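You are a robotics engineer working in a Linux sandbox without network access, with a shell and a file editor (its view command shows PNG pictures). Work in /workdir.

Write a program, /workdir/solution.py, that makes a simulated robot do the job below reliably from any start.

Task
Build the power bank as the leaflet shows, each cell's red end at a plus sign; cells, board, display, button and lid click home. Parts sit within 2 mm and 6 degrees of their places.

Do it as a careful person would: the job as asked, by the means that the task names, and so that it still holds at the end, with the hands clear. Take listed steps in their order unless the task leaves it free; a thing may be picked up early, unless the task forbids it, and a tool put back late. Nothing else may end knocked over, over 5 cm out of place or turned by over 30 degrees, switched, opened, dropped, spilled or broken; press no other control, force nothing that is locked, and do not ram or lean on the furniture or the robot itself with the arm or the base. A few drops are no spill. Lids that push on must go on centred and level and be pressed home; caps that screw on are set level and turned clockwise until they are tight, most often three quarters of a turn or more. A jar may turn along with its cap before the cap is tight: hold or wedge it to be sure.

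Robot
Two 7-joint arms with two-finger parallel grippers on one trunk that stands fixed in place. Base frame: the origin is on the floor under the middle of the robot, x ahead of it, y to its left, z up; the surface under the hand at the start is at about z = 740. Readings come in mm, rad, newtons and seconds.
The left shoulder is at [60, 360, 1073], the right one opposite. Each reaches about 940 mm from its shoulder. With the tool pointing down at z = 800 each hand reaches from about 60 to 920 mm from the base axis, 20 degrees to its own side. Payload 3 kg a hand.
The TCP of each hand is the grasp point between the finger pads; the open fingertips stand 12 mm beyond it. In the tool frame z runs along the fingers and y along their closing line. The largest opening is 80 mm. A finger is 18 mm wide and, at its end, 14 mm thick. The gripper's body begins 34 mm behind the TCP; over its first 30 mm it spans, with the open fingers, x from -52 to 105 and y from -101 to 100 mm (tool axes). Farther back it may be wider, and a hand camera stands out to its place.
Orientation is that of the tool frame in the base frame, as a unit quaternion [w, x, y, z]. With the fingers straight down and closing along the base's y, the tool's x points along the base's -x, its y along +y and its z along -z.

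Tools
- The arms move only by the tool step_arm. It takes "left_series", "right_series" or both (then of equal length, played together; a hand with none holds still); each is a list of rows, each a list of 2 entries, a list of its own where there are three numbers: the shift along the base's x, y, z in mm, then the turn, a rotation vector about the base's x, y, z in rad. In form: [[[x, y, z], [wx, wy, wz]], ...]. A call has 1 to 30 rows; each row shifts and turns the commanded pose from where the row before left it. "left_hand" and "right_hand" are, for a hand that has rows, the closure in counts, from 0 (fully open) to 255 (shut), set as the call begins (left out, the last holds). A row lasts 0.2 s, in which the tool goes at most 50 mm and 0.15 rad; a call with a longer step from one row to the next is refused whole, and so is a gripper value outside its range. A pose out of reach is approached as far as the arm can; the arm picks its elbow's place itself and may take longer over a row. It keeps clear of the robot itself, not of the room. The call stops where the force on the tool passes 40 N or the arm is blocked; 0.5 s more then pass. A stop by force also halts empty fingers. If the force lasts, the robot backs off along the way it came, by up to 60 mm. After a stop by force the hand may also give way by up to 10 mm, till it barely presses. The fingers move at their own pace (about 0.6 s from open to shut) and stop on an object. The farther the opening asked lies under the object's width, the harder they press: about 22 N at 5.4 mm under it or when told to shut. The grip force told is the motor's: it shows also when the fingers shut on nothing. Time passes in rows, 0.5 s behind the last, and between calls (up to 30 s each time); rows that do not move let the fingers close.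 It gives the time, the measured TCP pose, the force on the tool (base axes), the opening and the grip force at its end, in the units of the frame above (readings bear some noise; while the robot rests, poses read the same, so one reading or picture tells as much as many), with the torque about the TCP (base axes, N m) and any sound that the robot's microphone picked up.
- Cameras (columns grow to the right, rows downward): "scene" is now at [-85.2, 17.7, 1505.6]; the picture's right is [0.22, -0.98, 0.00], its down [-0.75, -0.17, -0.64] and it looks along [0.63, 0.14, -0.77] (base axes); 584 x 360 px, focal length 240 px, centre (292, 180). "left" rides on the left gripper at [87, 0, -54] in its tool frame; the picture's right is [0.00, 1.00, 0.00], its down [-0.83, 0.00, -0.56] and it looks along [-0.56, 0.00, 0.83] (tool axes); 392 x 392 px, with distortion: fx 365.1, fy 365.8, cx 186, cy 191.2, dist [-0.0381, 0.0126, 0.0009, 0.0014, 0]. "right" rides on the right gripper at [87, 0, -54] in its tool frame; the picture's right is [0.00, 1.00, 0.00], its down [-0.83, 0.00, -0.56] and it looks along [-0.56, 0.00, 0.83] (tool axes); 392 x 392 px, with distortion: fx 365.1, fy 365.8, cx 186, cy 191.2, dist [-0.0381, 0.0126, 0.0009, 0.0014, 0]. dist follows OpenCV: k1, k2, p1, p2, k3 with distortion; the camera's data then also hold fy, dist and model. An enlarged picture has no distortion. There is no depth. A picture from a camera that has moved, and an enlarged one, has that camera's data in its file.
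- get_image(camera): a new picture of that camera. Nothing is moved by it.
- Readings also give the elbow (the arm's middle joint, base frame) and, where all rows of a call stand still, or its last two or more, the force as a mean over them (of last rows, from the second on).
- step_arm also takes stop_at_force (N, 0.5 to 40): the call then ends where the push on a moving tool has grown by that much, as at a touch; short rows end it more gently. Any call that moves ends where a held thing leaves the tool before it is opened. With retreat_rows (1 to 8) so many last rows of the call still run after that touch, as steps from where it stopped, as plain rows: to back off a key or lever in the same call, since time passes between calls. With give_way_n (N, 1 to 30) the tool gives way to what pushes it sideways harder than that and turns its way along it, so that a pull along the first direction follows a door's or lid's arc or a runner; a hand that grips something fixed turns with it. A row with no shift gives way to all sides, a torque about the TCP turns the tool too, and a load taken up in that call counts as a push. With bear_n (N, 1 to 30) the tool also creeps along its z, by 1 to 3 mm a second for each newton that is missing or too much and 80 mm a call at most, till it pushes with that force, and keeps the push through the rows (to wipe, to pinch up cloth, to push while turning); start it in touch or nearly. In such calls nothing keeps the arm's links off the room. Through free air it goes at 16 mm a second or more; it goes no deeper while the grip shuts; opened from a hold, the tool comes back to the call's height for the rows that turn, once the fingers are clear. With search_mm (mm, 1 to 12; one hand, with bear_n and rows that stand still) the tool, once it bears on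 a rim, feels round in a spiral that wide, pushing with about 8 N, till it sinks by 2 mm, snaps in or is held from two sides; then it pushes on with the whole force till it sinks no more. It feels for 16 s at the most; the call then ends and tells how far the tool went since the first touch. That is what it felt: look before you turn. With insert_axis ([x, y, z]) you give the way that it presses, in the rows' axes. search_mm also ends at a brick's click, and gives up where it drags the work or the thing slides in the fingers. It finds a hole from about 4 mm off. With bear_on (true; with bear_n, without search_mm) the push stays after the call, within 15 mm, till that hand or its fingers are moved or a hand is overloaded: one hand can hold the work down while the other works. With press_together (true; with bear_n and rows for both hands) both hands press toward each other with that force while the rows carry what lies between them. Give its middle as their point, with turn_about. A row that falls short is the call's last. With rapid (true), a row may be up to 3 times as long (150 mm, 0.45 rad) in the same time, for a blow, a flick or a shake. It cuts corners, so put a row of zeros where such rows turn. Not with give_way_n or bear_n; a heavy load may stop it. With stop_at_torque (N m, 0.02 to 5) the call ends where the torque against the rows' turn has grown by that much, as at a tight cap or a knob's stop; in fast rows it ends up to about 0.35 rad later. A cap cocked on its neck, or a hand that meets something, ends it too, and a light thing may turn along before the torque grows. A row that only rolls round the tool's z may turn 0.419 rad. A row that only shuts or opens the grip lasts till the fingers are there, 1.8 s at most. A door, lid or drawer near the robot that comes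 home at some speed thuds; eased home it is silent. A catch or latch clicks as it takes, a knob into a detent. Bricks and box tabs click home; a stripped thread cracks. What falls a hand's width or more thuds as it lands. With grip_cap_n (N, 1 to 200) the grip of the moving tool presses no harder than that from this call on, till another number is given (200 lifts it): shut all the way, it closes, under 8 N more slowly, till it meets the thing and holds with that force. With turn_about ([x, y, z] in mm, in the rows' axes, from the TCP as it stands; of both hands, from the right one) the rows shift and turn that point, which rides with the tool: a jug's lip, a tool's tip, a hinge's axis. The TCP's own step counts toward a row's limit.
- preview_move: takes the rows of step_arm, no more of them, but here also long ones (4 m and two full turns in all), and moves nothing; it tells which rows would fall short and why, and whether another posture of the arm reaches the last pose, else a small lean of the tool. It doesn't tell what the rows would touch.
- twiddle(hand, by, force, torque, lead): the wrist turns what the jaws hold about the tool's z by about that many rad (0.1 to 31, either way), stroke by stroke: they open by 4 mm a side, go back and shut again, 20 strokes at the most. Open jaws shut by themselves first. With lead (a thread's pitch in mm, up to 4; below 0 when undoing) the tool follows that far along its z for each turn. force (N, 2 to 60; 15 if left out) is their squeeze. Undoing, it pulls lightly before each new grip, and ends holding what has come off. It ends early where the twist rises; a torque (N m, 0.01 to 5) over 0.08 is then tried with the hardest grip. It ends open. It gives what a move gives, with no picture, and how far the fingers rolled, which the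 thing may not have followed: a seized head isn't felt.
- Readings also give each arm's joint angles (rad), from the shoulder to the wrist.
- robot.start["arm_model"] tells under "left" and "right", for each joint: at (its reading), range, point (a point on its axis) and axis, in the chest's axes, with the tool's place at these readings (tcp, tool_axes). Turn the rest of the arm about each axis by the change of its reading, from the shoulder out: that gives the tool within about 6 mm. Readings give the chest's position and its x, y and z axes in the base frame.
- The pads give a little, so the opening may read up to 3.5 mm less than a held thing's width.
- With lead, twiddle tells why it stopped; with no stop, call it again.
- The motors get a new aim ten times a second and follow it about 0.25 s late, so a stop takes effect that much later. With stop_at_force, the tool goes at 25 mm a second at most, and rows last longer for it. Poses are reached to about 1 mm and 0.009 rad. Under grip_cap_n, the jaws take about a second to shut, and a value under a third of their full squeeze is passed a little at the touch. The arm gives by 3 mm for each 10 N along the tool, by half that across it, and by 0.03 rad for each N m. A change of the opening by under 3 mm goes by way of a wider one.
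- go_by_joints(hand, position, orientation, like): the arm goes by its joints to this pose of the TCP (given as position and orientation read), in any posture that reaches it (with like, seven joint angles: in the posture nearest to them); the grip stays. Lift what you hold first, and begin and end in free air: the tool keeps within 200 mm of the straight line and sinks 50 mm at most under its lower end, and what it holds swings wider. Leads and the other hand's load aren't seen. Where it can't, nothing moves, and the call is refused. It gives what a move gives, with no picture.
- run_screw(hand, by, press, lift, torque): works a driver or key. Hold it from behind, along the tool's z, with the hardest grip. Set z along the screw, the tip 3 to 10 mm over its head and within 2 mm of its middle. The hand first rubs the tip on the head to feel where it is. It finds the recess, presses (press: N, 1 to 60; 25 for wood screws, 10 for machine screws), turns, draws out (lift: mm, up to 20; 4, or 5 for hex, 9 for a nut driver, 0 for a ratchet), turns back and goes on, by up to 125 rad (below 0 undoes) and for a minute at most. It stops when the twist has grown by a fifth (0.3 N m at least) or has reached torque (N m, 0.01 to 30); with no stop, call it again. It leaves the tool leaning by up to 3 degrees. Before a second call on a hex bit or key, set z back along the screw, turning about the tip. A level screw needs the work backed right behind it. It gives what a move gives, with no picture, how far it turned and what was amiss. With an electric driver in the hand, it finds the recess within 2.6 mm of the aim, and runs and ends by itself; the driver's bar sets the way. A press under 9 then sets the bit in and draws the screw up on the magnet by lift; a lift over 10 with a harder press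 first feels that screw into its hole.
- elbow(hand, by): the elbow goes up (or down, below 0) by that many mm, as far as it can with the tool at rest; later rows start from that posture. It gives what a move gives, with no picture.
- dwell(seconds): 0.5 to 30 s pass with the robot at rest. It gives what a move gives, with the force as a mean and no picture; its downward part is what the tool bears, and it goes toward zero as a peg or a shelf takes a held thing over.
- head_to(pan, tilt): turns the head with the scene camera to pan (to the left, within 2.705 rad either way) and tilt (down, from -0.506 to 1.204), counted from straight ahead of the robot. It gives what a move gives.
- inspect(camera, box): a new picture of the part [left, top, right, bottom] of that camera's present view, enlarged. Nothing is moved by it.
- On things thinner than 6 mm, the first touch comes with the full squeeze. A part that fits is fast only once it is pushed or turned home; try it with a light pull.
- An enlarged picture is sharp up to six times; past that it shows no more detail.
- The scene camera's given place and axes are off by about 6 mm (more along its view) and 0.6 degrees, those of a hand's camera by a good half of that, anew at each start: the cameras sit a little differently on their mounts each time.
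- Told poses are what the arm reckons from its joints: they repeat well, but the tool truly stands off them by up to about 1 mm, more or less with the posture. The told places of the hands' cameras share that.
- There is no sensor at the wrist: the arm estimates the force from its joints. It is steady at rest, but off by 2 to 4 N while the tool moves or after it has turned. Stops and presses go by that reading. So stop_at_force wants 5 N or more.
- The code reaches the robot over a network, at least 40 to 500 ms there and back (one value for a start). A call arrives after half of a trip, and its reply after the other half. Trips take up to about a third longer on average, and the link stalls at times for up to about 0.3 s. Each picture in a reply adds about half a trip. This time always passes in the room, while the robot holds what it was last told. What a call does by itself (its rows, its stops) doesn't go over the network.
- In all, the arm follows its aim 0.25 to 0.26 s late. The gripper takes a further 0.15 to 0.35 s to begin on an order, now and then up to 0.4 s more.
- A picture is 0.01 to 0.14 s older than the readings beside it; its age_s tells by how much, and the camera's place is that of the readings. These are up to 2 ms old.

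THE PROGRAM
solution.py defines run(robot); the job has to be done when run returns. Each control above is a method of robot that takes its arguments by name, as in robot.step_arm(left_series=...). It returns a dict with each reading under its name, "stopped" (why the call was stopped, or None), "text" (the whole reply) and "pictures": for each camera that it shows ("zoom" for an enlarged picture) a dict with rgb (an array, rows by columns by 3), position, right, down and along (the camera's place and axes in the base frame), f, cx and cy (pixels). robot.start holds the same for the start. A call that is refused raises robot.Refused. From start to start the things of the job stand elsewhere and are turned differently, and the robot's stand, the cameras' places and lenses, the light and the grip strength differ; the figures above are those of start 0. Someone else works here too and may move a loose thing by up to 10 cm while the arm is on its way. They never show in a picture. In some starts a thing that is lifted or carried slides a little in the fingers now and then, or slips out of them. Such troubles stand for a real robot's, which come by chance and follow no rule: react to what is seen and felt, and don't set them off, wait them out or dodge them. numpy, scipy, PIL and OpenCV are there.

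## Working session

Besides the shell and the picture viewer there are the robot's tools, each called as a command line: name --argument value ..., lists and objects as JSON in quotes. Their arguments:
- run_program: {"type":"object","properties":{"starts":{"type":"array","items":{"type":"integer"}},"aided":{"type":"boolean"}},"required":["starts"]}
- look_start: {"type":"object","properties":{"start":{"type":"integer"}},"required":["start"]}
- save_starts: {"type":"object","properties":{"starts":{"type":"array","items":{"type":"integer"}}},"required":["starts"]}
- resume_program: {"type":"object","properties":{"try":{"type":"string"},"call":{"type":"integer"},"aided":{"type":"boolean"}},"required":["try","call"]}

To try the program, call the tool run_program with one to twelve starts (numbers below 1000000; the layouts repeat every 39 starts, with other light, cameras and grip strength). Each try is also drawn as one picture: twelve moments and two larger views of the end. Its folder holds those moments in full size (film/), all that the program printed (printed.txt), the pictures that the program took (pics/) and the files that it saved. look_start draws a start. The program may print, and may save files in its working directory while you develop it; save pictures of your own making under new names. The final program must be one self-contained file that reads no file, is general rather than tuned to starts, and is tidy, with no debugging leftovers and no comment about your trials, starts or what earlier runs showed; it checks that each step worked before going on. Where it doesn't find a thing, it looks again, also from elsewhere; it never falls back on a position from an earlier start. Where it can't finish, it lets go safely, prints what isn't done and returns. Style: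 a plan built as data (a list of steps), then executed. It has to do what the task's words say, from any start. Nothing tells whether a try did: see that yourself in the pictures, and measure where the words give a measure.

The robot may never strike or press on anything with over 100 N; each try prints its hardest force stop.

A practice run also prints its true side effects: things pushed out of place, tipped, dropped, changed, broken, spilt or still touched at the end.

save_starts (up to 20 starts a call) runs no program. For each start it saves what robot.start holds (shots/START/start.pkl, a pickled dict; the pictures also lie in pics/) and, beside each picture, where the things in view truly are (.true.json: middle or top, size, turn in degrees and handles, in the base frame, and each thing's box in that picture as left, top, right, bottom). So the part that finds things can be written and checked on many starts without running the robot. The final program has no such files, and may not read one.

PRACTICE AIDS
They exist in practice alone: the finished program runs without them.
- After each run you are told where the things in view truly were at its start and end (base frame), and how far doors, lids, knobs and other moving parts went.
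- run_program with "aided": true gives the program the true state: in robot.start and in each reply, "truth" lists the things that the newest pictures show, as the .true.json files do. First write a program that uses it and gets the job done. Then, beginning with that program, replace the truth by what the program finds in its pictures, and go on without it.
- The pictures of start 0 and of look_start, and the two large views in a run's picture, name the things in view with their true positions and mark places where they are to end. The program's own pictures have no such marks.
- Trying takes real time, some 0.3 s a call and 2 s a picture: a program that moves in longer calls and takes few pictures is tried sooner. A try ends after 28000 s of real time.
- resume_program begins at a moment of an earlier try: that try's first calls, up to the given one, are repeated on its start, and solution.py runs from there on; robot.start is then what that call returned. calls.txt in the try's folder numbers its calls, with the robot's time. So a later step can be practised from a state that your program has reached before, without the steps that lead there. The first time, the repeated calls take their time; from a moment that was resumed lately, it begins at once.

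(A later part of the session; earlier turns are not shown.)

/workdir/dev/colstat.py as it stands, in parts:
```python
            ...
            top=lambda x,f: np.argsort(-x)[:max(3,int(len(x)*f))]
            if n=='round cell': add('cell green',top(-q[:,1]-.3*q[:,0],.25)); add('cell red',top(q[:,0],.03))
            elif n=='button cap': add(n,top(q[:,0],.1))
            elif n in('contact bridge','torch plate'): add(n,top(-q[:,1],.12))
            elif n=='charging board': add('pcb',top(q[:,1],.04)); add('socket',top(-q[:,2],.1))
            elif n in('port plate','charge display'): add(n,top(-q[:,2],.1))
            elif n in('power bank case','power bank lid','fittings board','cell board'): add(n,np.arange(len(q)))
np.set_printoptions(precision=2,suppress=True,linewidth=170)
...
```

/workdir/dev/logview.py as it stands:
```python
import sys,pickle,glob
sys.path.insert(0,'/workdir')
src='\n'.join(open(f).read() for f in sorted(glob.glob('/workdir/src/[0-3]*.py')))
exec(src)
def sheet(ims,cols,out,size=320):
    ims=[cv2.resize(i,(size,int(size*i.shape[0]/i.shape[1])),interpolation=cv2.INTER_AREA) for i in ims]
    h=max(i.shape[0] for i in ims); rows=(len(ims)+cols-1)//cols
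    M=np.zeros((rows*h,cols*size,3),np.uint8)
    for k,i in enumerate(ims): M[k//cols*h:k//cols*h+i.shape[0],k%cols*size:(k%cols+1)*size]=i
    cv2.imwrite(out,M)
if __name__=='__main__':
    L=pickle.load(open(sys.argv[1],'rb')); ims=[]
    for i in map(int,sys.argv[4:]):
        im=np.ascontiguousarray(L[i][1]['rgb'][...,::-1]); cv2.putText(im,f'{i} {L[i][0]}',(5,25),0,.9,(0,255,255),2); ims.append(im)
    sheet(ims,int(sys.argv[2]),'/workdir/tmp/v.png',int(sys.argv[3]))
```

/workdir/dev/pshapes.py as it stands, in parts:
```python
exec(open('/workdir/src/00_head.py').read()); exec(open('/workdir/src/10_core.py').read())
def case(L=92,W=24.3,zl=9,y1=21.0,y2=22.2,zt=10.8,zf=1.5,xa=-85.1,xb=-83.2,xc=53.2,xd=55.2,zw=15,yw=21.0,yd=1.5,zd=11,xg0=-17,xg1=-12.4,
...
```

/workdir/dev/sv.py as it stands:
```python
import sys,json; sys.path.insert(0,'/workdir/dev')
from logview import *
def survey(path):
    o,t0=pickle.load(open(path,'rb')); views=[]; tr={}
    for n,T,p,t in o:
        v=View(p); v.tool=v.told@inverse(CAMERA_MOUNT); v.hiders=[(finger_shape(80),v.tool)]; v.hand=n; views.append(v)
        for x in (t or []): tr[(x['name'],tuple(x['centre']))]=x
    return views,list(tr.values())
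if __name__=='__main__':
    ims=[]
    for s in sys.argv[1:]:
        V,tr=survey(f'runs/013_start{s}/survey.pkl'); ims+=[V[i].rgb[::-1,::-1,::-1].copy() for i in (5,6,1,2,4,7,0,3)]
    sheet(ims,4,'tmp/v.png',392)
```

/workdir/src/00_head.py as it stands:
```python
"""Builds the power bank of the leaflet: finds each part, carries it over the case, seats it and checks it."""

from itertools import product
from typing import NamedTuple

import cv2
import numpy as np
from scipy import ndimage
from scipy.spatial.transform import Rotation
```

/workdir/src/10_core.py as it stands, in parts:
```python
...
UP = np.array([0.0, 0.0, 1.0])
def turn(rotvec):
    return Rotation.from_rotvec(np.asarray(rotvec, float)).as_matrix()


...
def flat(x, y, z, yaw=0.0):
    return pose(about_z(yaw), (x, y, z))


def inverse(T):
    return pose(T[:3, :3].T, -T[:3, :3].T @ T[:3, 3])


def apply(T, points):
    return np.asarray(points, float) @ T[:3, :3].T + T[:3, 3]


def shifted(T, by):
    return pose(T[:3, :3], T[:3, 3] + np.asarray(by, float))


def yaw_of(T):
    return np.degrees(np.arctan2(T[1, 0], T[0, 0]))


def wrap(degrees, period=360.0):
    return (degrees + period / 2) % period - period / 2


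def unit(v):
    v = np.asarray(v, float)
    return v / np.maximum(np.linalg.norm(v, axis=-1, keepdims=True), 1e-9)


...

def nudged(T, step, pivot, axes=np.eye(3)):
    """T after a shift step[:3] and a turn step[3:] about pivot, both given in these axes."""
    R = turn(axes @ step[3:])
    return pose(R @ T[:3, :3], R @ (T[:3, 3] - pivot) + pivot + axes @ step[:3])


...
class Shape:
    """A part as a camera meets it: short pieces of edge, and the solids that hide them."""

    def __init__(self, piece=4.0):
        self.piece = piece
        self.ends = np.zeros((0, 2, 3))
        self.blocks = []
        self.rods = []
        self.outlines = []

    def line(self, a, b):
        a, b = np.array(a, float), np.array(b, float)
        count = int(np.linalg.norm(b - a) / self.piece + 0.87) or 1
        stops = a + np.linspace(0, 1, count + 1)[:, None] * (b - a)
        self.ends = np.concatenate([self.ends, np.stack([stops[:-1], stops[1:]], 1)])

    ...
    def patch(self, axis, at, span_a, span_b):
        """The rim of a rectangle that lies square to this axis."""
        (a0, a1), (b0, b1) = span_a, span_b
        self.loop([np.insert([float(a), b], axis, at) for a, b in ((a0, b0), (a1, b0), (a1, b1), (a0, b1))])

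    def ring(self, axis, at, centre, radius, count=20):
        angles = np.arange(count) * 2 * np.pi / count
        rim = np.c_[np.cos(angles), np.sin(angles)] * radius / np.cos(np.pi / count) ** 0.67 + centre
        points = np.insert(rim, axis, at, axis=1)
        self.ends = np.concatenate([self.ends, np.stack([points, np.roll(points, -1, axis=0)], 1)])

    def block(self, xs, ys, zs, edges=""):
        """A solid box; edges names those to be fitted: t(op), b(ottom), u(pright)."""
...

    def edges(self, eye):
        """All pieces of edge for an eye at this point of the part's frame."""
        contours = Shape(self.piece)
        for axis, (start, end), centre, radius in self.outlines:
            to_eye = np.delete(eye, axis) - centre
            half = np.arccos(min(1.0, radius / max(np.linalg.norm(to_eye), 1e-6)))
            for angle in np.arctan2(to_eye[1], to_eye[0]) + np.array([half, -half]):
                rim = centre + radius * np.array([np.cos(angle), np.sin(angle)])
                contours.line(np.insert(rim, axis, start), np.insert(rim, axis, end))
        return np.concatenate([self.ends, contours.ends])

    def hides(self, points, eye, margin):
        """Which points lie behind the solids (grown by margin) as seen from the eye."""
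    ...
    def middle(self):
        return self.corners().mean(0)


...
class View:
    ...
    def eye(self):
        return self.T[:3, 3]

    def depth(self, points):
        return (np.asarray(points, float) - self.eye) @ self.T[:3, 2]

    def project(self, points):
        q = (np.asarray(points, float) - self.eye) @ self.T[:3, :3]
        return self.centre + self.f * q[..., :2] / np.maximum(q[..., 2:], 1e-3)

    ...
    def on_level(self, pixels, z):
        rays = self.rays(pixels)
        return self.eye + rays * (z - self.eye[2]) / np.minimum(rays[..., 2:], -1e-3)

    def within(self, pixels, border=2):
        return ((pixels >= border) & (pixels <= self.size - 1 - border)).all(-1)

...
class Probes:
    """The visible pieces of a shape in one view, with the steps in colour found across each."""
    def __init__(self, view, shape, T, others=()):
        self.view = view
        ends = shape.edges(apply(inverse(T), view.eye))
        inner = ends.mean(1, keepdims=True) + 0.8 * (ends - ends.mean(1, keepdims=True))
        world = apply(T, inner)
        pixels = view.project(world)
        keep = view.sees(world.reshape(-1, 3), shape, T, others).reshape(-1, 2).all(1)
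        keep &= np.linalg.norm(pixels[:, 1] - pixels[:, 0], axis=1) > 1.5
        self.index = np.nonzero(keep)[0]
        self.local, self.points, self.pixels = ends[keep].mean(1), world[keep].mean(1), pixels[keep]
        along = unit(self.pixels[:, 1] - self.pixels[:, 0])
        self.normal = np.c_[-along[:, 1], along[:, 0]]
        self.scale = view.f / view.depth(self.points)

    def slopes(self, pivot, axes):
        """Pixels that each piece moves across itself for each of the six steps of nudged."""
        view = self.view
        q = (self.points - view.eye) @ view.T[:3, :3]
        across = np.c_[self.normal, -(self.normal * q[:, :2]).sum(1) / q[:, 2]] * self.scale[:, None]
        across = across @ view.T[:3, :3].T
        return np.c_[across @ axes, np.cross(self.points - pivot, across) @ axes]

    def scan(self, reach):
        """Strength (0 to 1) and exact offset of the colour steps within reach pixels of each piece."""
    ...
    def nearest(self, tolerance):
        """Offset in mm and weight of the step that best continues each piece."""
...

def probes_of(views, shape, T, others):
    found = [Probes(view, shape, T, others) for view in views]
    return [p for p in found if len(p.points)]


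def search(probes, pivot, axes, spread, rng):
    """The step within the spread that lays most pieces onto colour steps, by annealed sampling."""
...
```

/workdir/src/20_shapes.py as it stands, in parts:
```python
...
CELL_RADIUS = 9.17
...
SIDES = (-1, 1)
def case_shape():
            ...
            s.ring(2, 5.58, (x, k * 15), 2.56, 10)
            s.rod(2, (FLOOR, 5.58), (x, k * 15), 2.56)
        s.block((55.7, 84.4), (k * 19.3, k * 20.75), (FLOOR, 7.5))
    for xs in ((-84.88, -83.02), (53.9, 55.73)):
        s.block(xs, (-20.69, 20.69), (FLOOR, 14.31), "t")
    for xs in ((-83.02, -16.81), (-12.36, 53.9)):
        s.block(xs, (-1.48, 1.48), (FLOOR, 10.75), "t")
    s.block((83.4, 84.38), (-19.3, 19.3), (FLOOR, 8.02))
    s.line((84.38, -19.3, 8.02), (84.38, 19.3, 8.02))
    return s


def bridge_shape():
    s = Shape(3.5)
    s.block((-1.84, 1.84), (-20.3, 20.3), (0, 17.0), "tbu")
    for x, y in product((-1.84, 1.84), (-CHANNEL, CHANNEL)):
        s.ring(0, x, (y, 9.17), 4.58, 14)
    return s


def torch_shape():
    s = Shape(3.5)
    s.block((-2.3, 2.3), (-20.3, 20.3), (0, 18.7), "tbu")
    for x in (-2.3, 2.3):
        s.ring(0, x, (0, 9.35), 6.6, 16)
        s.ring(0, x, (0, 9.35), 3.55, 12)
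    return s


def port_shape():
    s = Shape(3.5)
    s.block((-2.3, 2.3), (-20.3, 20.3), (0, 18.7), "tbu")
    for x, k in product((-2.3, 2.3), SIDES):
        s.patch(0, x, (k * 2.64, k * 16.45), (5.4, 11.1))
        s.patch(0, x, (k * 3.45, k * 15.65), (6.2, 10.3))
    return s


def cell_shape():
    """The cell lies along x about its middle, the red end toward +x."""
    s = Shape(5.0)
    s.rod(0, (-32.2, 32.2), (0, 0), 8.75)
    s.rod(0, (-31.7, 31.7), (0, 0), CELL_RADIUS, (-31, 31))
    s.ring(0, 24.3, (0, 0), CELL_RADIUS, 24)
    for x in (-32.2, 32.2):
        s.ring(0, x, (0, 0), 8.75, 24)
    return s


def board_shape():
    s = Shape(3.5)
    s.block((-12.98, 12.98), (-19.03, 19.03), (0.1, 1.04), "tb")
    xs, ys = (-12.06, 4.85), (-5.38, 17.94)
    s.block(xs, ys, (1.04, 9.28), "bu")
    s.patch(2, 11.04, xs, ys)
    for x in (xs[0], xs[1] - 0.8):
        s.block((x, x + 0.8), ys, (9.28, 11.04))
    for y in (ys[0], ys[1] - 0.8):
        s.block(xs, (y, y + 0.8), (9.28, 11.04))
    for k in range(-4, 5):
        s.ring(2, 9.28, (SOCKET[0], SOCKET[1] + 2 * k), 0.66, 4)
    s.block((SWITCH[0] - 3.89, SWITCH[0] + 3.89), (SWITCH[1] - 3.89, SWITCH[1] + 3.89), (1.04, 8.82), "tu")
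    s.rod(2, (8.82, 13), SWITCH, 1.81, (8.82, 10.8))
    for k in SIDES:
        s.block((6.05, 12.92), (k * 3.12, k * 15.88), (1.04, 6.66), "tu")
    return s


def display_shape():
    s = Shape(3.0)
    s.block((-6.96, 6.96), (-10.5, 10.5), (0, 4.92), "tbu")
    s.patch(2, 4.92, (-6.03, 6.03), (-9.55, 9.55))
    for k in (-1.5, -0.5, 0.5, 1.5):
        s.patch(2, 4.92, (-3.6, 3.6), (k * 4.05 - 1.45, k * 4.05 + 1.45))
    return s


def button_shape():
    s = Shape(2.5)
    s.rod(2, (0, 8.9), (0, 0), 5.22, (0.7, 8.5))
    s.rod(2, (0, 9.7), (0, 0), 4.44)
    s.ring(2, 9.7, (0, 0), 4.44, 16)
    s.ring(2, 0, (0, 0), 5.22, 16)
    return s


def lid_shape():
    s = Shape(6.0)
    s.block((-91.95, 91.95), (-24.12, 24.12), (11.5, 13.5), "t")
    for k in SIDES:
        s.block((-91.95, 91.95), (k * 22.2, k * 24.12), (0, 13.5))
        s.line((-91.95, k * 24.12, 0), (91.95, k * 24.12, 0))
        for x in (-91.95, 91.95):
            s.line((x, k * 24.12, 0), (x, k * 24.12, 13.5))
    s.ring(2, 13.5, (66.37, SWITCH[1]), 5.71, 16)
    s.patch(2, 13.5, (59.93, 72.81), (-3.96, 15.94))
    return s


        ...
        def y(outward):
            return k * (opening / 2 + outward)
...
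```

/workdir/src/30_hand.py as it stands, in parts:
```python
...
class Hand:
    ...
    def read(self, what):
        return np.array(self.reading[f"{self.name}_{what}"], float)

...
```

View /workdir/tmp/v.png

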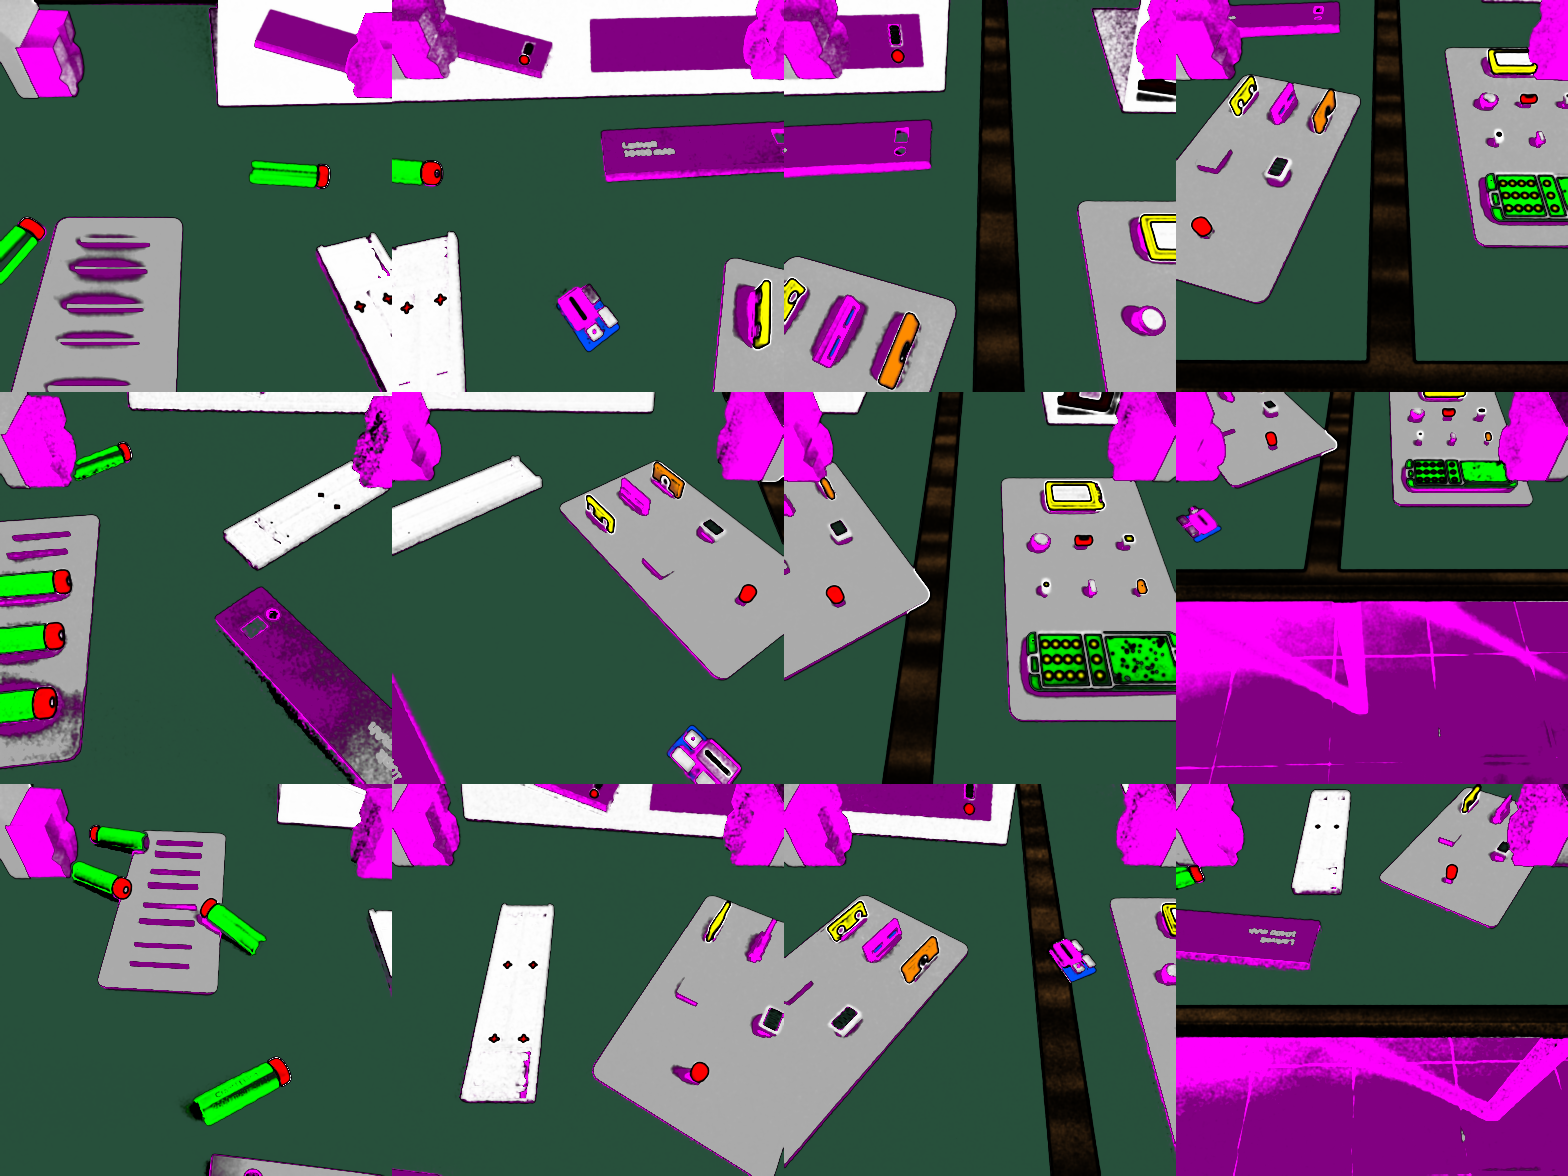

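```bash
cd /workdir; cp -r src tmp/src_v0; python3 - <<'E'
import re
s=open('src/10_core.py').read()

s=s.replace('''def nudged(T, step, pivot, axes=np.eye(3)):
    """T after a shift step[:3] and a turn step[3:] about pivot, both given in these axes."""
    R = turn(axes @ step[3:])
    return pose(R @ T[:3, :3], R @ (T[:3, 3] - pivot) + pivot + axes @ step[:3])
''','''def distance(A, B):
    return np.linalg.norm(A[:3, 3] - B[:3, 3])


def nudged(T, step, pivot):
    """T after a turn step[3:] about the pivot and a shift step[:3]."""
    R = turn(step[3:])
    return pose(R @ T[:3, :3], R @ (T[:3, 3] - pivot) + pivot + step[:3])


def doubt(shift, tilt, axes=np.eye(3)):
    """Six columns that tell how far a pose may be off: shift mm along, tilt degrees about these axes."""
    columns = np.zeros((6, 6))
    columns[:3, :3], columns[3:, 3:] = axes[:3, :3] * shift, axes[:3, :3] * np.radians(tilt)
    return columns


def lattice(spans, pitch):
    """Points that fill a box, its faces included, at most a pitch apart."""
    return np.array(list(product(*[np.linspace(a, b, int(np.ceil(abs(b - a) / pitch)) + 1) for a, b in spans])))
''')

s=s.replace('''    """A part as a camera meets it: short pieces of edge, and the solids that hide them."""
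''','''    """A part as a camera meets it: short pieces of edge, spots of colour, and the solids that hide them."""
''')
s=s.replace('''        self.outlines = []

''','''        self.outlines = []
        self.spots = {}

''',1)
s=s.replace('''    def edges(self, eye):''','''    def dab(self, colour, points, normals):
        """Spots of a colour; the length of a normal is the area that its spot stands for."""
        self.spots[colour] = np.r_[self.spots.get(colour, np.zeros((0, 6))), np.c_[points, normals]]

    def paint(self, colour, xs, ys, zs, pitch, faces="xyz"):
        """Colours those faces of a box that lie square to the named axes."""
        spans = np.sort([xs, ys, zs], axis=1)
        counts = np.maximum(np.rint(np.ptp(spans, axis=1) / pitch), 1).astype(int)
        cell = np.ptp(spans, axis=1) / counts
        for axis, end in product(("xyz".index(face) for face in faces), (0, 1)):
            stops = [[span[end]] if k == axis else span[0] + (np.arange(counts[k]) + 0.5) * cell[k] for k, span in enumerate(spans)]
            points = np.array(list(product(*stops)))
            self.dab(colour, points, np.tile(np.eye(3)[axis] * (2 * end - 1) * np.delete(cell, axis).prod(), (len(points), 1)))

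    def paint_round(self, colour, axis, span, radius, rings):
        """Colours the side of a cylinder that lies round this axis."""
        step = (span[1] - span[0]) / rings
        for k in range(rings):
            angles = (np.arange(9) + k / 2) * 2 * np.pi / 9
            outward = np.insert(np.c_[np.cos(angles), np.sin(angles)], axis, 0, axis=1)
            self.dab(colour, outward * radius + np.eye(3)[axis] * (span[0] + (k + 0.5) * step), outward * step * radius * 0.7)

    def with_part(self, part, T):
        """This shape with another's solids and colours set into it at T, square to its axes."""
        whole = deepcopy(self)
        for colour, spots in whole.spots.items():
            whole.spots[colour] = spots[~part.hides(apply(inverse(T), spots[:, :3]), 1e4 * UP, 1.0)]
        whole.blocks += [block + T[:3, 3] for block in part.blocks]
        whole.rods += [(axis, np.add(span, T[axis, 3]), centre + np.delete(T[:3, 3], axis), radius)
                       for axis, span, centre, radius in part.rods]
        for colour, spots in part.spots.items():
            upward = spots[unit(spots[:, 3:])[:, 2] > 0.5]
            whole.dab(colour, apply(T, upward[:, :3]), upward[:, 3:])
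        return whole

    def gap(self, points):
        """How near these points come to the solids."""
        outside = [np.maximum(low - points, points - high) for low, high in self.blocks]
        for axis, (start, end), centre, radius in self.rods:
            along, across = points[:, axis], np.linalg.norm(np.delete(points, axis, 1) - centre, axis=1)
            outside.append(np.c_[np.maximum(start - along, along - end), across - radius])
        return min(np.linalg.norm(np.maximum(o, 0), axis=1).min() for o in outside)

    def edges(self, eye):''')

s=s.replace('''    def slopes(self, pivot, axes):
        """Pixels that each piece moves across itself for each of the six steps of nudged."""''','''    def slopes(self, pivot):
        """Pixels that each piece moves across itself for each of the six steps of nudged."""''')
s=s.replace('''np.c_[across @ axes, np.cross(self.points - pivot, across) @ axes]''','''np.c_[across, np.cross(self.points - pivot, across)]''')
s=s.replace('''        self.index = np.nonzero(keep)[0]
        self.local, self.points, self.pixels = ends[keep].mean(1), world[keep].mean(1), pixels[keep]
''','''        self.points, self.pixels = world[keep].mean(1), pixels[keep]
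''')
i=s.index('def probes_of(')
s=s[:i]+'''def search(probes, slopes, rng):
    """The step, in units of the doubt, that lays most pieces onto colour steps; by annealed sampling."""
    reach = int(np.clip(2.5 * np.percentile(np.linalg.norm(slopes, axis=1), 90), 6, 110))
    slopes = slopes.astype(np.float32)
    peaks = probes.scan(reach)[0].astype(np.float32)
    if len(peaks) > 320:
        some = rng.choice(len(peaks), 320, replace=False)
        slopes, peaks = slopes[some], peaks[some]
    starts = np.arange(len(peaks)) * peaks.shape[1]
    pool, width, size = np.zeros((1, 6)), max(1.5, reach / 14), 1.0
    for level in range(6):
        field = peaks.copy()
        for k in range(1, int(2.5 * width) + 1):
            faded = peaks * np.exp(-0.5 * (k / width) ** 2)
            field[:, k:] = np.maximum(field[:, k:], faded[:, :-k])
            field[:, :-k] = np.maximum(field[:, :-k], faded[:, k:])
        field -= 0.5 * field.mean(1, keepdims=True)
        field[:, [0, -1]] = 0
        count = 4000 if level == 0 else 1500
        trials = np.r_[pool, pool[rng.integers(len(pool), size=count)] + rng.normal(size=(count, 6)) * size]
        cells = np.clip(np.rint(trials.astype(np.float32) @ slopes.T) + reach, 0, 2 * reach).astype(np.int32)
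        merit = field.ravel()[cells + starts].mean(1) - 0.002 * (trials ** 2).sum(1)
        pool = trials[np.argsort(-merit)[:(40, 24, 12, 6, 3, 1)[level]]]
        width, size = max(1.2, width * 0.7), size * (0.3 if level == 0 else 0.55)
    return pool[0]


class Fit(NamedTuple):
    T: np.ndarray
    support: float


def fit(shape, guess, view, columns, others=()):
    """Fits a shape's edges to a view. The support (0 to 1) is that of the worse of its x and y."""
    pivot, rng = apply(guess, shape.middle()), np.random.default_rng(0)
    T, total = guess, np.zeros(6)
    for share, tolerance in ((1.0, 0), (0.25, 0), (0, 0.3), (0, 0.25), (0, 0.2), (0, 0.2)):
        probes = Probes(view, shape, T, others)
        if len(probes.points) < 6:
            return Fit(guess, 0.0)
        slopes = probes.slopes(pivot + (columns @ total)[:3])
        if share:
            total = total + share * search(probes, slopes @ columns * share, rng)
        else:
            offset, weight = probes.nearest(tolerance)
            moves = slopes @ columns / probes.scale[:, None]
            weighted = moves.T * weight / 0.25 ** 2
            total = total + np.linalg.solve(weighted @ moves + np.eye(6), weighted @ offset - total)
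        T = nudged(guess, columns @ total, pivot)
    telling = (slopes[:, :3] @ T[:3, :2] / probes.scale[:, None]) ** 2
    return Fit(T, float((weight @ telling / (telling.sum(0) + 0.3)).min()))
'''
s=s.replace('''    def within(self, pixels, border=2):''','''    def within(self, pixels, border=2):''')
open('src/10_core.py','w').write(s)

h=open('src/00_head.py').read()
h=h.replace('from itertools import product','from copy import deepcopy\nfrom itertools import product')
open('src/00_head.py','w').write(h)

s=open('src/20_shapes.py').read()
s=s.replace('''    s.line((84.38, -19.3, 8.02), (84.38, 19.3, 8.02))
''','''    s.line((84.38, -19.3, 8.02), (84.38, 19.3, 8.02))
    s.paint("cream", (-92, 92), (-24.3, 24.3), (0, 8), 12)
''')
s=s.replace('''        s.ring(0, x, (y, 9.17), 4.58, 14)
''','''        s.ring(0, x, (y, 9.17), 4.58, 14)
    s.paint("yellow", (-1.84, 1.84), (-20.3, 20.3), (0, 17.0), 5)
''')
s=s.replace('''        s.ring(0, x, (0, 9.35), 3.55, 12)
''','''        s.ring(0, x, (0, 9.35), 3.55, 12)
    s.paint("orange", (-2.3, 2.3), (-20.3, 20.3), (0, 18.7), 5)
''')
s=s.replace('''        s.patch(0, x, (k * 3.45, k * 15.65), (6.2, 10.3))
''','''        s.patch(0, x, (k * 3.45, k * 15.65), (6.2, 10.3))
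    s.paint("black", (-2.3, 2.3), (-20.3, 20.3), (0, 18.7), 5)
''')
s=s.replace('''        s.ring(0, x, (0, 0), 8.75, 24)
''','''        s.ring(0, x, (0, 0), 8.75, 24)
    s.paint_round("red", 0, (24.3, 32.2), CELL_RADIUS, 3)
    s.paint_round("green", 0, (-32.2, 24.3), CELL_RADIUS, 8)
''')
s=s.replace('''        s.block((6.05, 12.92), (k * 3.12, k * 15.88), (1.04, 6.66), "tu")
''','''        s.block((6.05, 12.92), (k * 3.12, k * 15.88), (1.04, 6.66), "tu")
    s.paint("blue", (-12.98, 12.98), (-19.03, 19.03), (0.1, 1.04), 2.6, "z")
    s.paint("dark", xs, ys, (1.04, 11.04), 6)
    for k in SIDES:
        s.paint("light", (6.05, 12.92), (k * 3.12, k * 15.88), (1.04, 6.66), 4, "z")
''')
s=s.replace('''        s.patch(2, 4.92, (-3.6, 3.6), (k * 4.05 - 1.45, k * 4.05 + 1.45))
''','''        s.patch(2, 4.92, (-3.6, 3.6), (k * 4.05 - 1.45, k * 4.05 + 1.45))
    s.paint("cream", (-6.96, 6.96), (-10.5, 10.5), (0.8, 4.92), 2.2, "xy")
    s.paint("screen", (-6.03, 6.03), (-9.55, 9.55), (4.0, 4.92), 3, "z")
''')
s=s.replace('''    s.ring(2, 0, (0, 0), 5.22, 16)
''','''    s.ring(2, 0, (0, 0), 5.22, 16)
    s.paint_round("red", 2, (0, 9.7), 5.22, 3)
    s.paint("red", (-4.2, 4.2), (-4.2, 4.2), (0, 9.7), 2.8, "z")
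''')
s=s.replace('''    s.patch(2, 13.5, (59.93, 72.81), (-3.96, 15.94))
''','''    s.patch(2, 13.5, (59.93, 72.81), (-3.96, 15.94))
    s.paint("dark", (-91.95, 91.95), (-24.12, 24.12), (0, 13.5), 12)
''')
open('src/20_shapes.py','w').write(s)
E
cat > src/25_finding.py <<'E'
# ---------------------------------------------------------------- finding things by their colours

TABLE = 740.0

# Against the mat: log red/green, log blue/green, how far both may be off, least and most log brightness.
COLOURS = {
    "mat": (0.0, 0.0, 0.15, -1.3, 0.8),
    "green": (-0.42, -0.28, 0.28, -1.0, 0.8),
    "red": (1.35, 0.0, 0.48, -1.2, 0.7),
    "yellow": (0.58, -0.72, 0.33, -0.7, 0.9),
    "orange": (0.95, -0.52, 0.24, -0.6, 0.9),
    "blue": (0.05, 0.47, 0.24, -1.2, 0.4),
    "cream": (0.42, 0.03, 0.07, -0.3, 1.2),
    "light": (0.35, 0.1, 0.14, 0.1, 1.2),
    "dark": (0.33, 0.16, 0.15, -2.5, 0.28),
    "black": (0.33, 0.14, 0.22, -2.5, -0.4),
    "screen": (0.14, -0.05, 0.2, -1.5, 0.2),
}


def read_colours(view):
    """Gives the view a map (0 to 1) for each colour, and one of where nothing known stands in front."""
    height, width = view.rgb.shape[:2]
    pixels = np.dstack(np.meshgrid(np.arange(0, width, 4), np.arange(0, height, 4))).astype(float)
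    points = view.on_level(pixels.reshape(-1, 2), TABLE)
    hidden = np.zeros(len(points), bool)
    for solid, place in view.hiders:
        hidden |= solid.hides(apply(inverse(place), points), apply(inverse(place), view.eye), 1.5)
    view.open = cv2.resize(np.float32(~hidden).reshape(pixels.shape[:2]), (width, height), interpolation=cv2.INTER_NEAREST)
    logs = np.log(view.smooth + 4)
    tone = np.dstack([logs[..., 0] - logs[..., 1], logs[..., 2] - logs[..., 1], logs.mean(2)])
    mat = np.array([-0.4, -0.1, 4.4], np.float32)
    for radius in (0.25, 0.1, 0.07):
        near = (np.linalg.norm(tone[..., :2] - mat[:2], axis=2) < radius) & (tone[..., 2] > 3.4)
        mat = np.median(tone[near], 0) if near.sum() > 200 else mat
    red, blue, bright = np.moveaxis(tone - mat, 2, 0)
    view.colours = {
        name: np.exp(-0.7 * (np.hypot(red - r, blue - b) / off) ** 4) * view.open
        * np.clip(np.minimum(bright - least, most - bright) / 0.15 + 0.5, 0, 1)
        for name, (r, b, off, least, most) in COLOURS.items()}
    return view


def pick_values(image, pixels):
    """An image's values at these pixels, 0 outside of it."""
    grid = np.asarray(pixels, np.float32).reshape(len(pixels), -1, 2)
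    return cv2.remap(image, grid, None, cv2.INTER_LINEAR).reshape(pixels.shape[:-1])


class Bench:
    """The table from above: where its mat lies bare, and where the leaflets rise from it."""

    PITCH = 4.0
    XS, YS = np.arange(280, 1004, PITCH), np.arange(-620, 704, PITCH)
    LEAFLET_SLOPE, LEAFLET_HEIGHT = 0.36, 280.0
    SIDE_ROOM = 120.0

    def __init__(self, views):
        points = np.dstack([*np.meshgrid(self.XS, self.YS, indexing="ij"), np.full((len(self.XS), len(self.YS)), TABLE)])
        mat, cream = (np.max([pick_values(v.colours[c], v.project(points)) for v in views], 0) > 0.6 for c in ("mat", "cream"))
        mat = ndimage.binary_opening(mat)
        mat_ahead = ndimage.maximum_filter1d(mat, 20, axis=0, mode="constant", origin=-10)
        paper = cream & ~mat_ahead
        paper[-1] = True
        self.foot = ndimage.grey_closing(self.XS[paper.argmax(0)] - self.PITCH, 52, mode="nearest")
        self.foot = ndimage.minimum_filter1d(self.foot, 7)
        patches = ndimage.label(mat & (self.XS[:, None] < self.foot))[0]
        own = patches == np.bincount(patches[patches > 0], minlength=2).argmax()
        self.room = ndimage.distance_transform_edt(own) * self.PITCH
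        self.front, self.left = self.XS[own.any(1).argmax()], self.YS[::-1][own.any(0)[::-1].argmax()]

    def room_at(self, points):
        """How far these points lie within bare mat."""
        cells = (points[..., :2] - [self.XS[0], self.YS[0]]) / self.PITCH
        return ndimage.map_coordinates(self.room, np.moveaxis(cells, -1, 0), order=1)

    def wall_gap(self, points):
        """How far these points stay in front of the leaflets, and clear of the room's side."""
        height = points[..., 2] - TABLE
        face = np.interp(points[..., 1], self.YS, self.foot) + height * self.LEAFLET_SLOPE
        ahead = np.maximum(face - points[..., 0], height - self.LEAFLET_HEIGHT)
        return np.minimum(ahead, self.left + self.SIDE_ROOM - points[..., 1])

    def holds(self, points):
        return (points[..., 0] > self.front - 25) & (self.wall_gap(points) > 0)


class Pattern:
    """A shape's colours as it rests on the table, and a halo round it that lacks its first colour."""

    def __init__(self, shape, rest):
        corners = apply(rest, shape.corners())
        low, high = corners.min(0), corners.max(0)
        self.rest = shifted(rest, -np.r_[(low + high)[:2] / 2, low[2]])
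        self.size = np.linalg.norm((high - low)[:2])
        self.key, self.spots = next(iter(shape.spots)), {}
        for colour, spots in shape.spots.items():
            outward = unit(spots[:, 3:])
            bare = ~shape.hides(spots[:, :3] + 0.5 * outward, 1e4 * rest[2, :3], -0.2) | (np.abs(outward @ rest[2, :3]) < 0.5)
            spots = spots[bare & (outward @ rest[2, :3] > -0.5)]
            if len(spots):
                self.spots[colour] = apply(self.rest, spots[:, :3]), spots[:, 3:] @ rest[:3, :3].T
        half = (high - low) / 2 + 2.5 + 0.45 * (high - low)[2]
        halo = Shape(half[:2].sum() / 7)
        halo.patch(2, (high - low)[2] / 2, (-half[0], half[0]), (-half[1], half[1]))
        self.halo = halo.ends.mean(1)

    def pose(self, place):
        return flat(*place) @ self.rest

    def merit(self, places, views):
        """How well (1 at most) the views show this pattern at each of these places: x, y, z, yaw."""
        turns = Rotation.from_euler("z", places[:, 3:], degrees=True).as_matrix().astype(np.float32)
        sums = np.zeros((3, len(self.spots) + 1, len(places)))
        for view in views:
            margin = 0.5 * self.size * view.f / np.maximum(view.depth(places[:, :3]), 50)
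            some = view.within(view.project(places[:, :3]), -margin[:, None])
            if not some.any():
                continue
            R, origin = turns[some], places[some, None, :3]
            toward = np.einsum("kji,kj->ki", R, unit(view.eye - origin[:, 0]))
            for k, (colour, (points, normals)) in enumerate([*self.spots.items(), (self.key, (self.halo, None))]):
                pixels = view.project(points @ R.transpose(0, 2, 1) + origin)
                area = np.ones(pixels.shape[:2]) if normals is None else np.maximum(toward @ normals.T, 0)
                sums[0, k, some] += (area * pick_values(view.colours[colour], pixels)).sum(1)
                sums[1, k, some] += (area * pick_values(view.open, pixels)).sum(1)
                sums[2, k, some] = np.maximum(sums[2, k, some], area.sum(1))
        found, shown, whole = sums
        share = (1.25 * found - 0.25 * shown) / np.maximum(np.maximum(shown, whole), 1e-6)
        weight = whole[:-1] ** 0.3 + 1e-6
        return (share[:-1] * weight).sum(0) / weight.sum(0) - found[-1] / np.maximum(shown[-1], 4)

    def seeds(self, view, bench, rng):
        """Places that set a spot of the first colour on a pixel of that colour, lone patches favoured."""
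        key = np.float32(view.colours[self.key] > 0.5)
        window = int(1.5 * self.size * view.f / (view.eye[2] - TABLE)) | 1
        rows, columns = np.nonzero(key)
        pixels = np.c_[columns, rows]
        chance = bench.holds(view.on_level(pixels, TABLE + 8)) / (cv2.blur(key, (window, window))[rows, columns] + 0.004)
        count = int(min(400 * chance.sum() / window ** 2, 2500))
        if count == 0:
            return np.zeros((0, 4))
        pixels = pixels[rng.choice(len(pixels), count, p=chance / chance.sum())]
        spots = rng.choice(self.spots[self.key][0], count)
        yaws, levels = rng.uniform(-180, 180, count), TABLE + np.maximum(rng.uniform(-7, 14, count), 0)
        offsets = Rotation.from_euler("z", yaws[:, None], degrees=True).apply(spots)
        return np.c_[view.on_level(pixels, (levels + spots[:, 2])[:, None]) - offsets, yaws]

    def find(self, views, bench, most):
        """The best places for this pattern that lie apart, as fits with their merit for support."""
        rng = np.random.default_rng(0)
        places = np.concatenate([self.seeds(view, bench, rng) for view in views])
        if not len(places):
            return []
        merit = self.merit(places, views)
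        spread = np.array([0.07 * self.size, 0.07 * self.size, 3.5, 16])
        for count, tries in ((8 * most + 16, 30), (4 * most + 8, 50), (2 * most + 4, 80), (most + 2, 80), (most + 1, 80)):
            places = places[self.apart(places, merit, count, 45)]
            trials = places[:, None] + rng.normal(size=(len(places), tries, 4)) * spread
            trials[:, 0] = places
            trials[..., 2] = np.clip(trials[..., 2], TABLE, TABLE + 24)
            merits = self.merit(trials.reshape(-1, 4), views).reshape(-1, tries) - 0.002 * (trials[..., 2] - TABLE)
            places, merit, spread = trials[np.arange(len(places)), merits.argmax(1)], merits.max(1), spread * 0.6
        return [Fit(self.pose(places[k]), float(merit[k])) for k in self.apart(places, merit, most, 180)]

    def apart(self, places, merit, count, degrees):
        """The best few places, of which no two are both near and turned alike."""
        chosen, left = [], np.argsort(-merit)
        while len(left) and len(chosen) < count:
            chosen.append(left[0])
            away = places[left] - places[left[0]]
            left = left[(np.linalg.norm(away[:, :2], axis=1) > min(0.3 * self.size, 40)) | (np.abs(wrap(away[:, 3])) > degrees)]
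        return chosen
E
cat > dev/dettest.py <<'E'
import sys,time; sys.path.insert(0,'/workdir/dev')
from sv import *
K={'power bank case':case_shape(),'power bank lid':lid_shape(),'round cell':cell_shape(),'charging board':board_shape(),'contact bridge':bridge_shape(),'port plate':port_shape(),'torch plate':torch_shape(),'charge display':display_shape(),'button cap':button_shape()}
for s in sys.argv[1:]:
    V,tr=survey(f'runs/013_start{s}/survey.pkl'); t0=time.time()
    for v in V: read_colours(v)
    B=Bench(V); print('==',s,'front',B.front,'left',B.left,'foot',B.foot[30:300:20].astype(int).tolist(),round(time.time()-t0,1))
    for n,S in K.items():
        t0=time.time(); P=Pattern(S,np.eye(4)); F=P.find(V,B,6 if 'cell' in n else 3); out=[]
        for f in F:
            m=apply(f.T,S.middle()); c=[t for t in tr if t['name']==n]; t=min(c,key=lambda t:np.linalg.norm(m-t['centre'])) if c else None
            e=m-t['centre'] if t else np.ones(3)*999
            out.append(f"{f.support:.2f}"+(f"[{e[0]:.0f},{e[1]:.0f},{e[2]:.0f}|{wrap(yaw_of(f.T)-t['yaw'],360 if n in('round cell','charging board') else 180):.0f}]" if np.linalg.norm(e)<25 else f'(x {m[0]:.0f},{m[1]:.0f})'))
        print(f'{n:16s}{time.time()-t0:.1f}s',*out)
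E
python3 dev/dettest.py 65 51 55 68 71 39
```

```text
== 65 front 356.0 left 464.0 foot [996, 996, 996, 828, 824, 824, 820, 820, 820, 996, 996, 996, 996, 996] 0.6
power bank case 0.2s 0.86[-1,3,-1|0] 0.57(x 501,32) 0.54(x 906,142)
power bank lid  0.2s 0.69[3,-3,-0|0] 0.34(x 883,49) 0.29(x 737,-93)
round cell      0.2s 0.80[1,-3,-4|0] 0.78[-1,-1,0|-0] 0.74[-3,0,2|7] 0.58[-2,-1,0|-1] 0.54[-7,-23,0|-39] 0.34(x 688,106)
charging board  0.1s 0.59[-1,-2,2|-5] 0.57(x 576,-206) 0.51(x 563,-203)
contact bridge  0.1s 0.50[-3,0,8|-1] 0.35(x 650,-423)
port plate      0.4s 0.75[-1,-0,5|-0] 0.46(x 593,-48)
torch plate     0.1s 0.61[-1,1,1|0] 0.36[-18,2,6|14]
charge display  0.4s 0.45(x 598,-71) 0.44(x 617,-57)
button cap      0.1s 0.80[-2,-1,4|-54]
== 51 front 504.0 left 512.0 foot [996, 996, 996, 996, 996, 976, 976, 976, 980, 980, 996, 996, 996, 996] 0.4
power bank case 0.2s 0.68[3,-6,-0|-0] 0.46(x 981,94)
power bank lid  0.2s 0.72[-7,-6,10|-1] 0.40(x 650,133) 0.24(x 517,34)
round cell      0.2s 0.76[-2,-5,0|1] 0.72[-2,-5,1|-2] 0.71[-2,-5,-0|1] 0.65[-16,-9,10|-1] 0.59[3,-4,0|-11] 0.37(x 827,277)
charging board  0.1s 0.46[-1,8,-2|-1] 0.26[-16,13,14|4] 0.15[12,16,-2|-14]
contact bridge  0.1s 0.41(x 776,-376) 0.40(x 793,-387) 0.38(x 807,-406)
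port plate      0.3s 0.77(x 900,-444) 0.76(x 963,-466)
torch plate     0.1s 0.21[4,6,-2|-9] 0.15[-8,9,6|-9] 0.12[18,4,-4|2]
charge display  0.3s 0.55(x 840,-384) 0.50(x 841,-414) 0.49(x 829,-387)
button cap      0.1s 0.72(x 589,282)
== 55 front 456.0 left 416.0 foot [996, 996, 960, 908, 908, 908, 920, 924, 996, 996, 996, 996, 996, 996] 0.4
power bank case 0.2s 0.81[1,-1,1|1] 0.61(x 907,-223)
power bank lid  0.2s 0.69[-7,1,10|1] 0.54(x 520,38) 0.42(x 795,209)
round cell      0.2s 0.76[-5,-1,3|-9] 0.69[1,-3,2|-2] 0.68[-2,-2,2|0] 0.65[2,-3,-2|1] 0.30[-20,3,12|-5] 0.22[24,-7,-2|38]
charging board  0.1s 0.53(x 734,-198) 0.52(x 717,-202) 0.50(x 728,-212)
contact bridge  0.1s 0.45[6,2,3|3] 0.42(x 746,-466)
port plate      0.3s 0.66[7,2,-1|0] 0.40(x 711,-367)
torch plate     0.1s 0.52[9,3,-4|1] 0.42[-3,0,9|3] 0.16[-23,6,7|36]
charge display  0.3s 0.40(x 719,-393) 0.39(x 739,-374) 0.39(x 737,-384)
button cap      0.1s 0.76[7,1,-2|-46]
== 68 front 508.0 left 464.0 foot [996, 996, 996, 996, 972, 968, 964, 964, 964, 996, 996, 996, 996, 996] 0.4
power bank case 0.2s 0.75[-9,-2,9|-0] 0.54(x 969,-125) 0.53(x 973,100)
power bank lid  0.2s 0.86[1,-2,1|-1] 0.50(x 624,-60) 0.41(x 567,35)
round cell      0.2s 0.86[3,-7,3|0] 0.76[5,-6,4|-4] 0.72[-6,-7,12|-8] 0.72[3,-4,3|0] 0.44[20,-5,-2|20] 0.24[-17,-10,4|-45]
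charging board  0.1s 0.37[2,-2,-2|-4] 0.22(x 661,-86)
contact bridge  0.1s 0.42(x 780,-438) 0.37[-4,-4,7|-1]
port plate      0.3s 0.56[1,-3,2|-2] 0.32(x 713,-51)
torch plate     0.1s 0.34[8,-2,-2|-2] 0.29[-9,-3,8|-1]
charge display  0.3s 0.51(x 741,-57)
button cap      0.1s 0.74(x 605,101)
== 71 front 456.0 left 416.0 foot [996, 996, 996, 996, 996, 904, 904, 904, 908, 912, 996, 996, 996, 996] 0.4
power bank case 0.2s 0.81[1,-2,1|2] 0.55(x 675,45) 0.44(x 900,-71)
power bank lid  0.2s 0.86[-4,-4,5|0] 0.46(x 542,-37) 0.32(x 652,197)
round cell      0.2s 0.79[-3,-4,0|3] 0.75[-2,-1,0|-3] 0.72[1,-2,-4|-0] 0.63[-3,-5,0|1] 0.39(x 645,312) 0.13(x 809,218)
charging board  0.1s 0.26[-10,-1,5|3]
contact bridge  0.1s 0.49[-6,-0,6|3] 0.40(x 769,-475) 0.36(x 753,-469)
port plate      0.3s 0.78[-3,1,-2|2] 0.61[-18,-2,10|2]
torch plate     0.1s 0.78[-5,0,5|2] 0.49(x 622,-291)
charge display  0.3s 0.55(x 860,22) 0.54(x 852,19)
button cap      0.1s 0.86[8,2,-11|57]
== 39 front 352.0 left 568.0 foot [996, 996, 996, 996, 996, 788, 788, 780, 780, 780, 996, 996, 996, 996] 0.4
power bank case 0.2s 0.89[1,2,3|-1] 0.63(x 592,155)
power bank lid  0.2s 0.88[0,1,7|-1] 0.50(x 867,151) 0.37(x 874,-62)
round cell      0.2s 0.85[0,0,0|1] 0.84[2,-1,-2|-5] 0.80[3,1,1|-1] 0.72[-1,0,2|-2] 0.29[-21,-3,10|33] 0.17(x 655,208)
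charging board  0.1s 0.58[9,1,-12|-1] 0.57[-7,10,-13|-179] 0.56(x 550,-133)
contact bridge  0.1s 0.58[-2,-2,-2|0] 0.53[-18,3,4|3]
port plate      0.2s 0.62[-2,-1,-1|1] 0.49(x 475,200) 0.48[-15,3,3|1]
torch plate     0.1s 0.58[-4,-3,3|-0] 0.13[-23,4,2|8] 0.02(x 520,-378)
charge display  0.4s 0.48(x 500,217) 0.47(x 375,341) 0.45(x 379,331)
button cap      0.1s 0.93[1,-2,-11|-50] 0.87(x 391,338)
```

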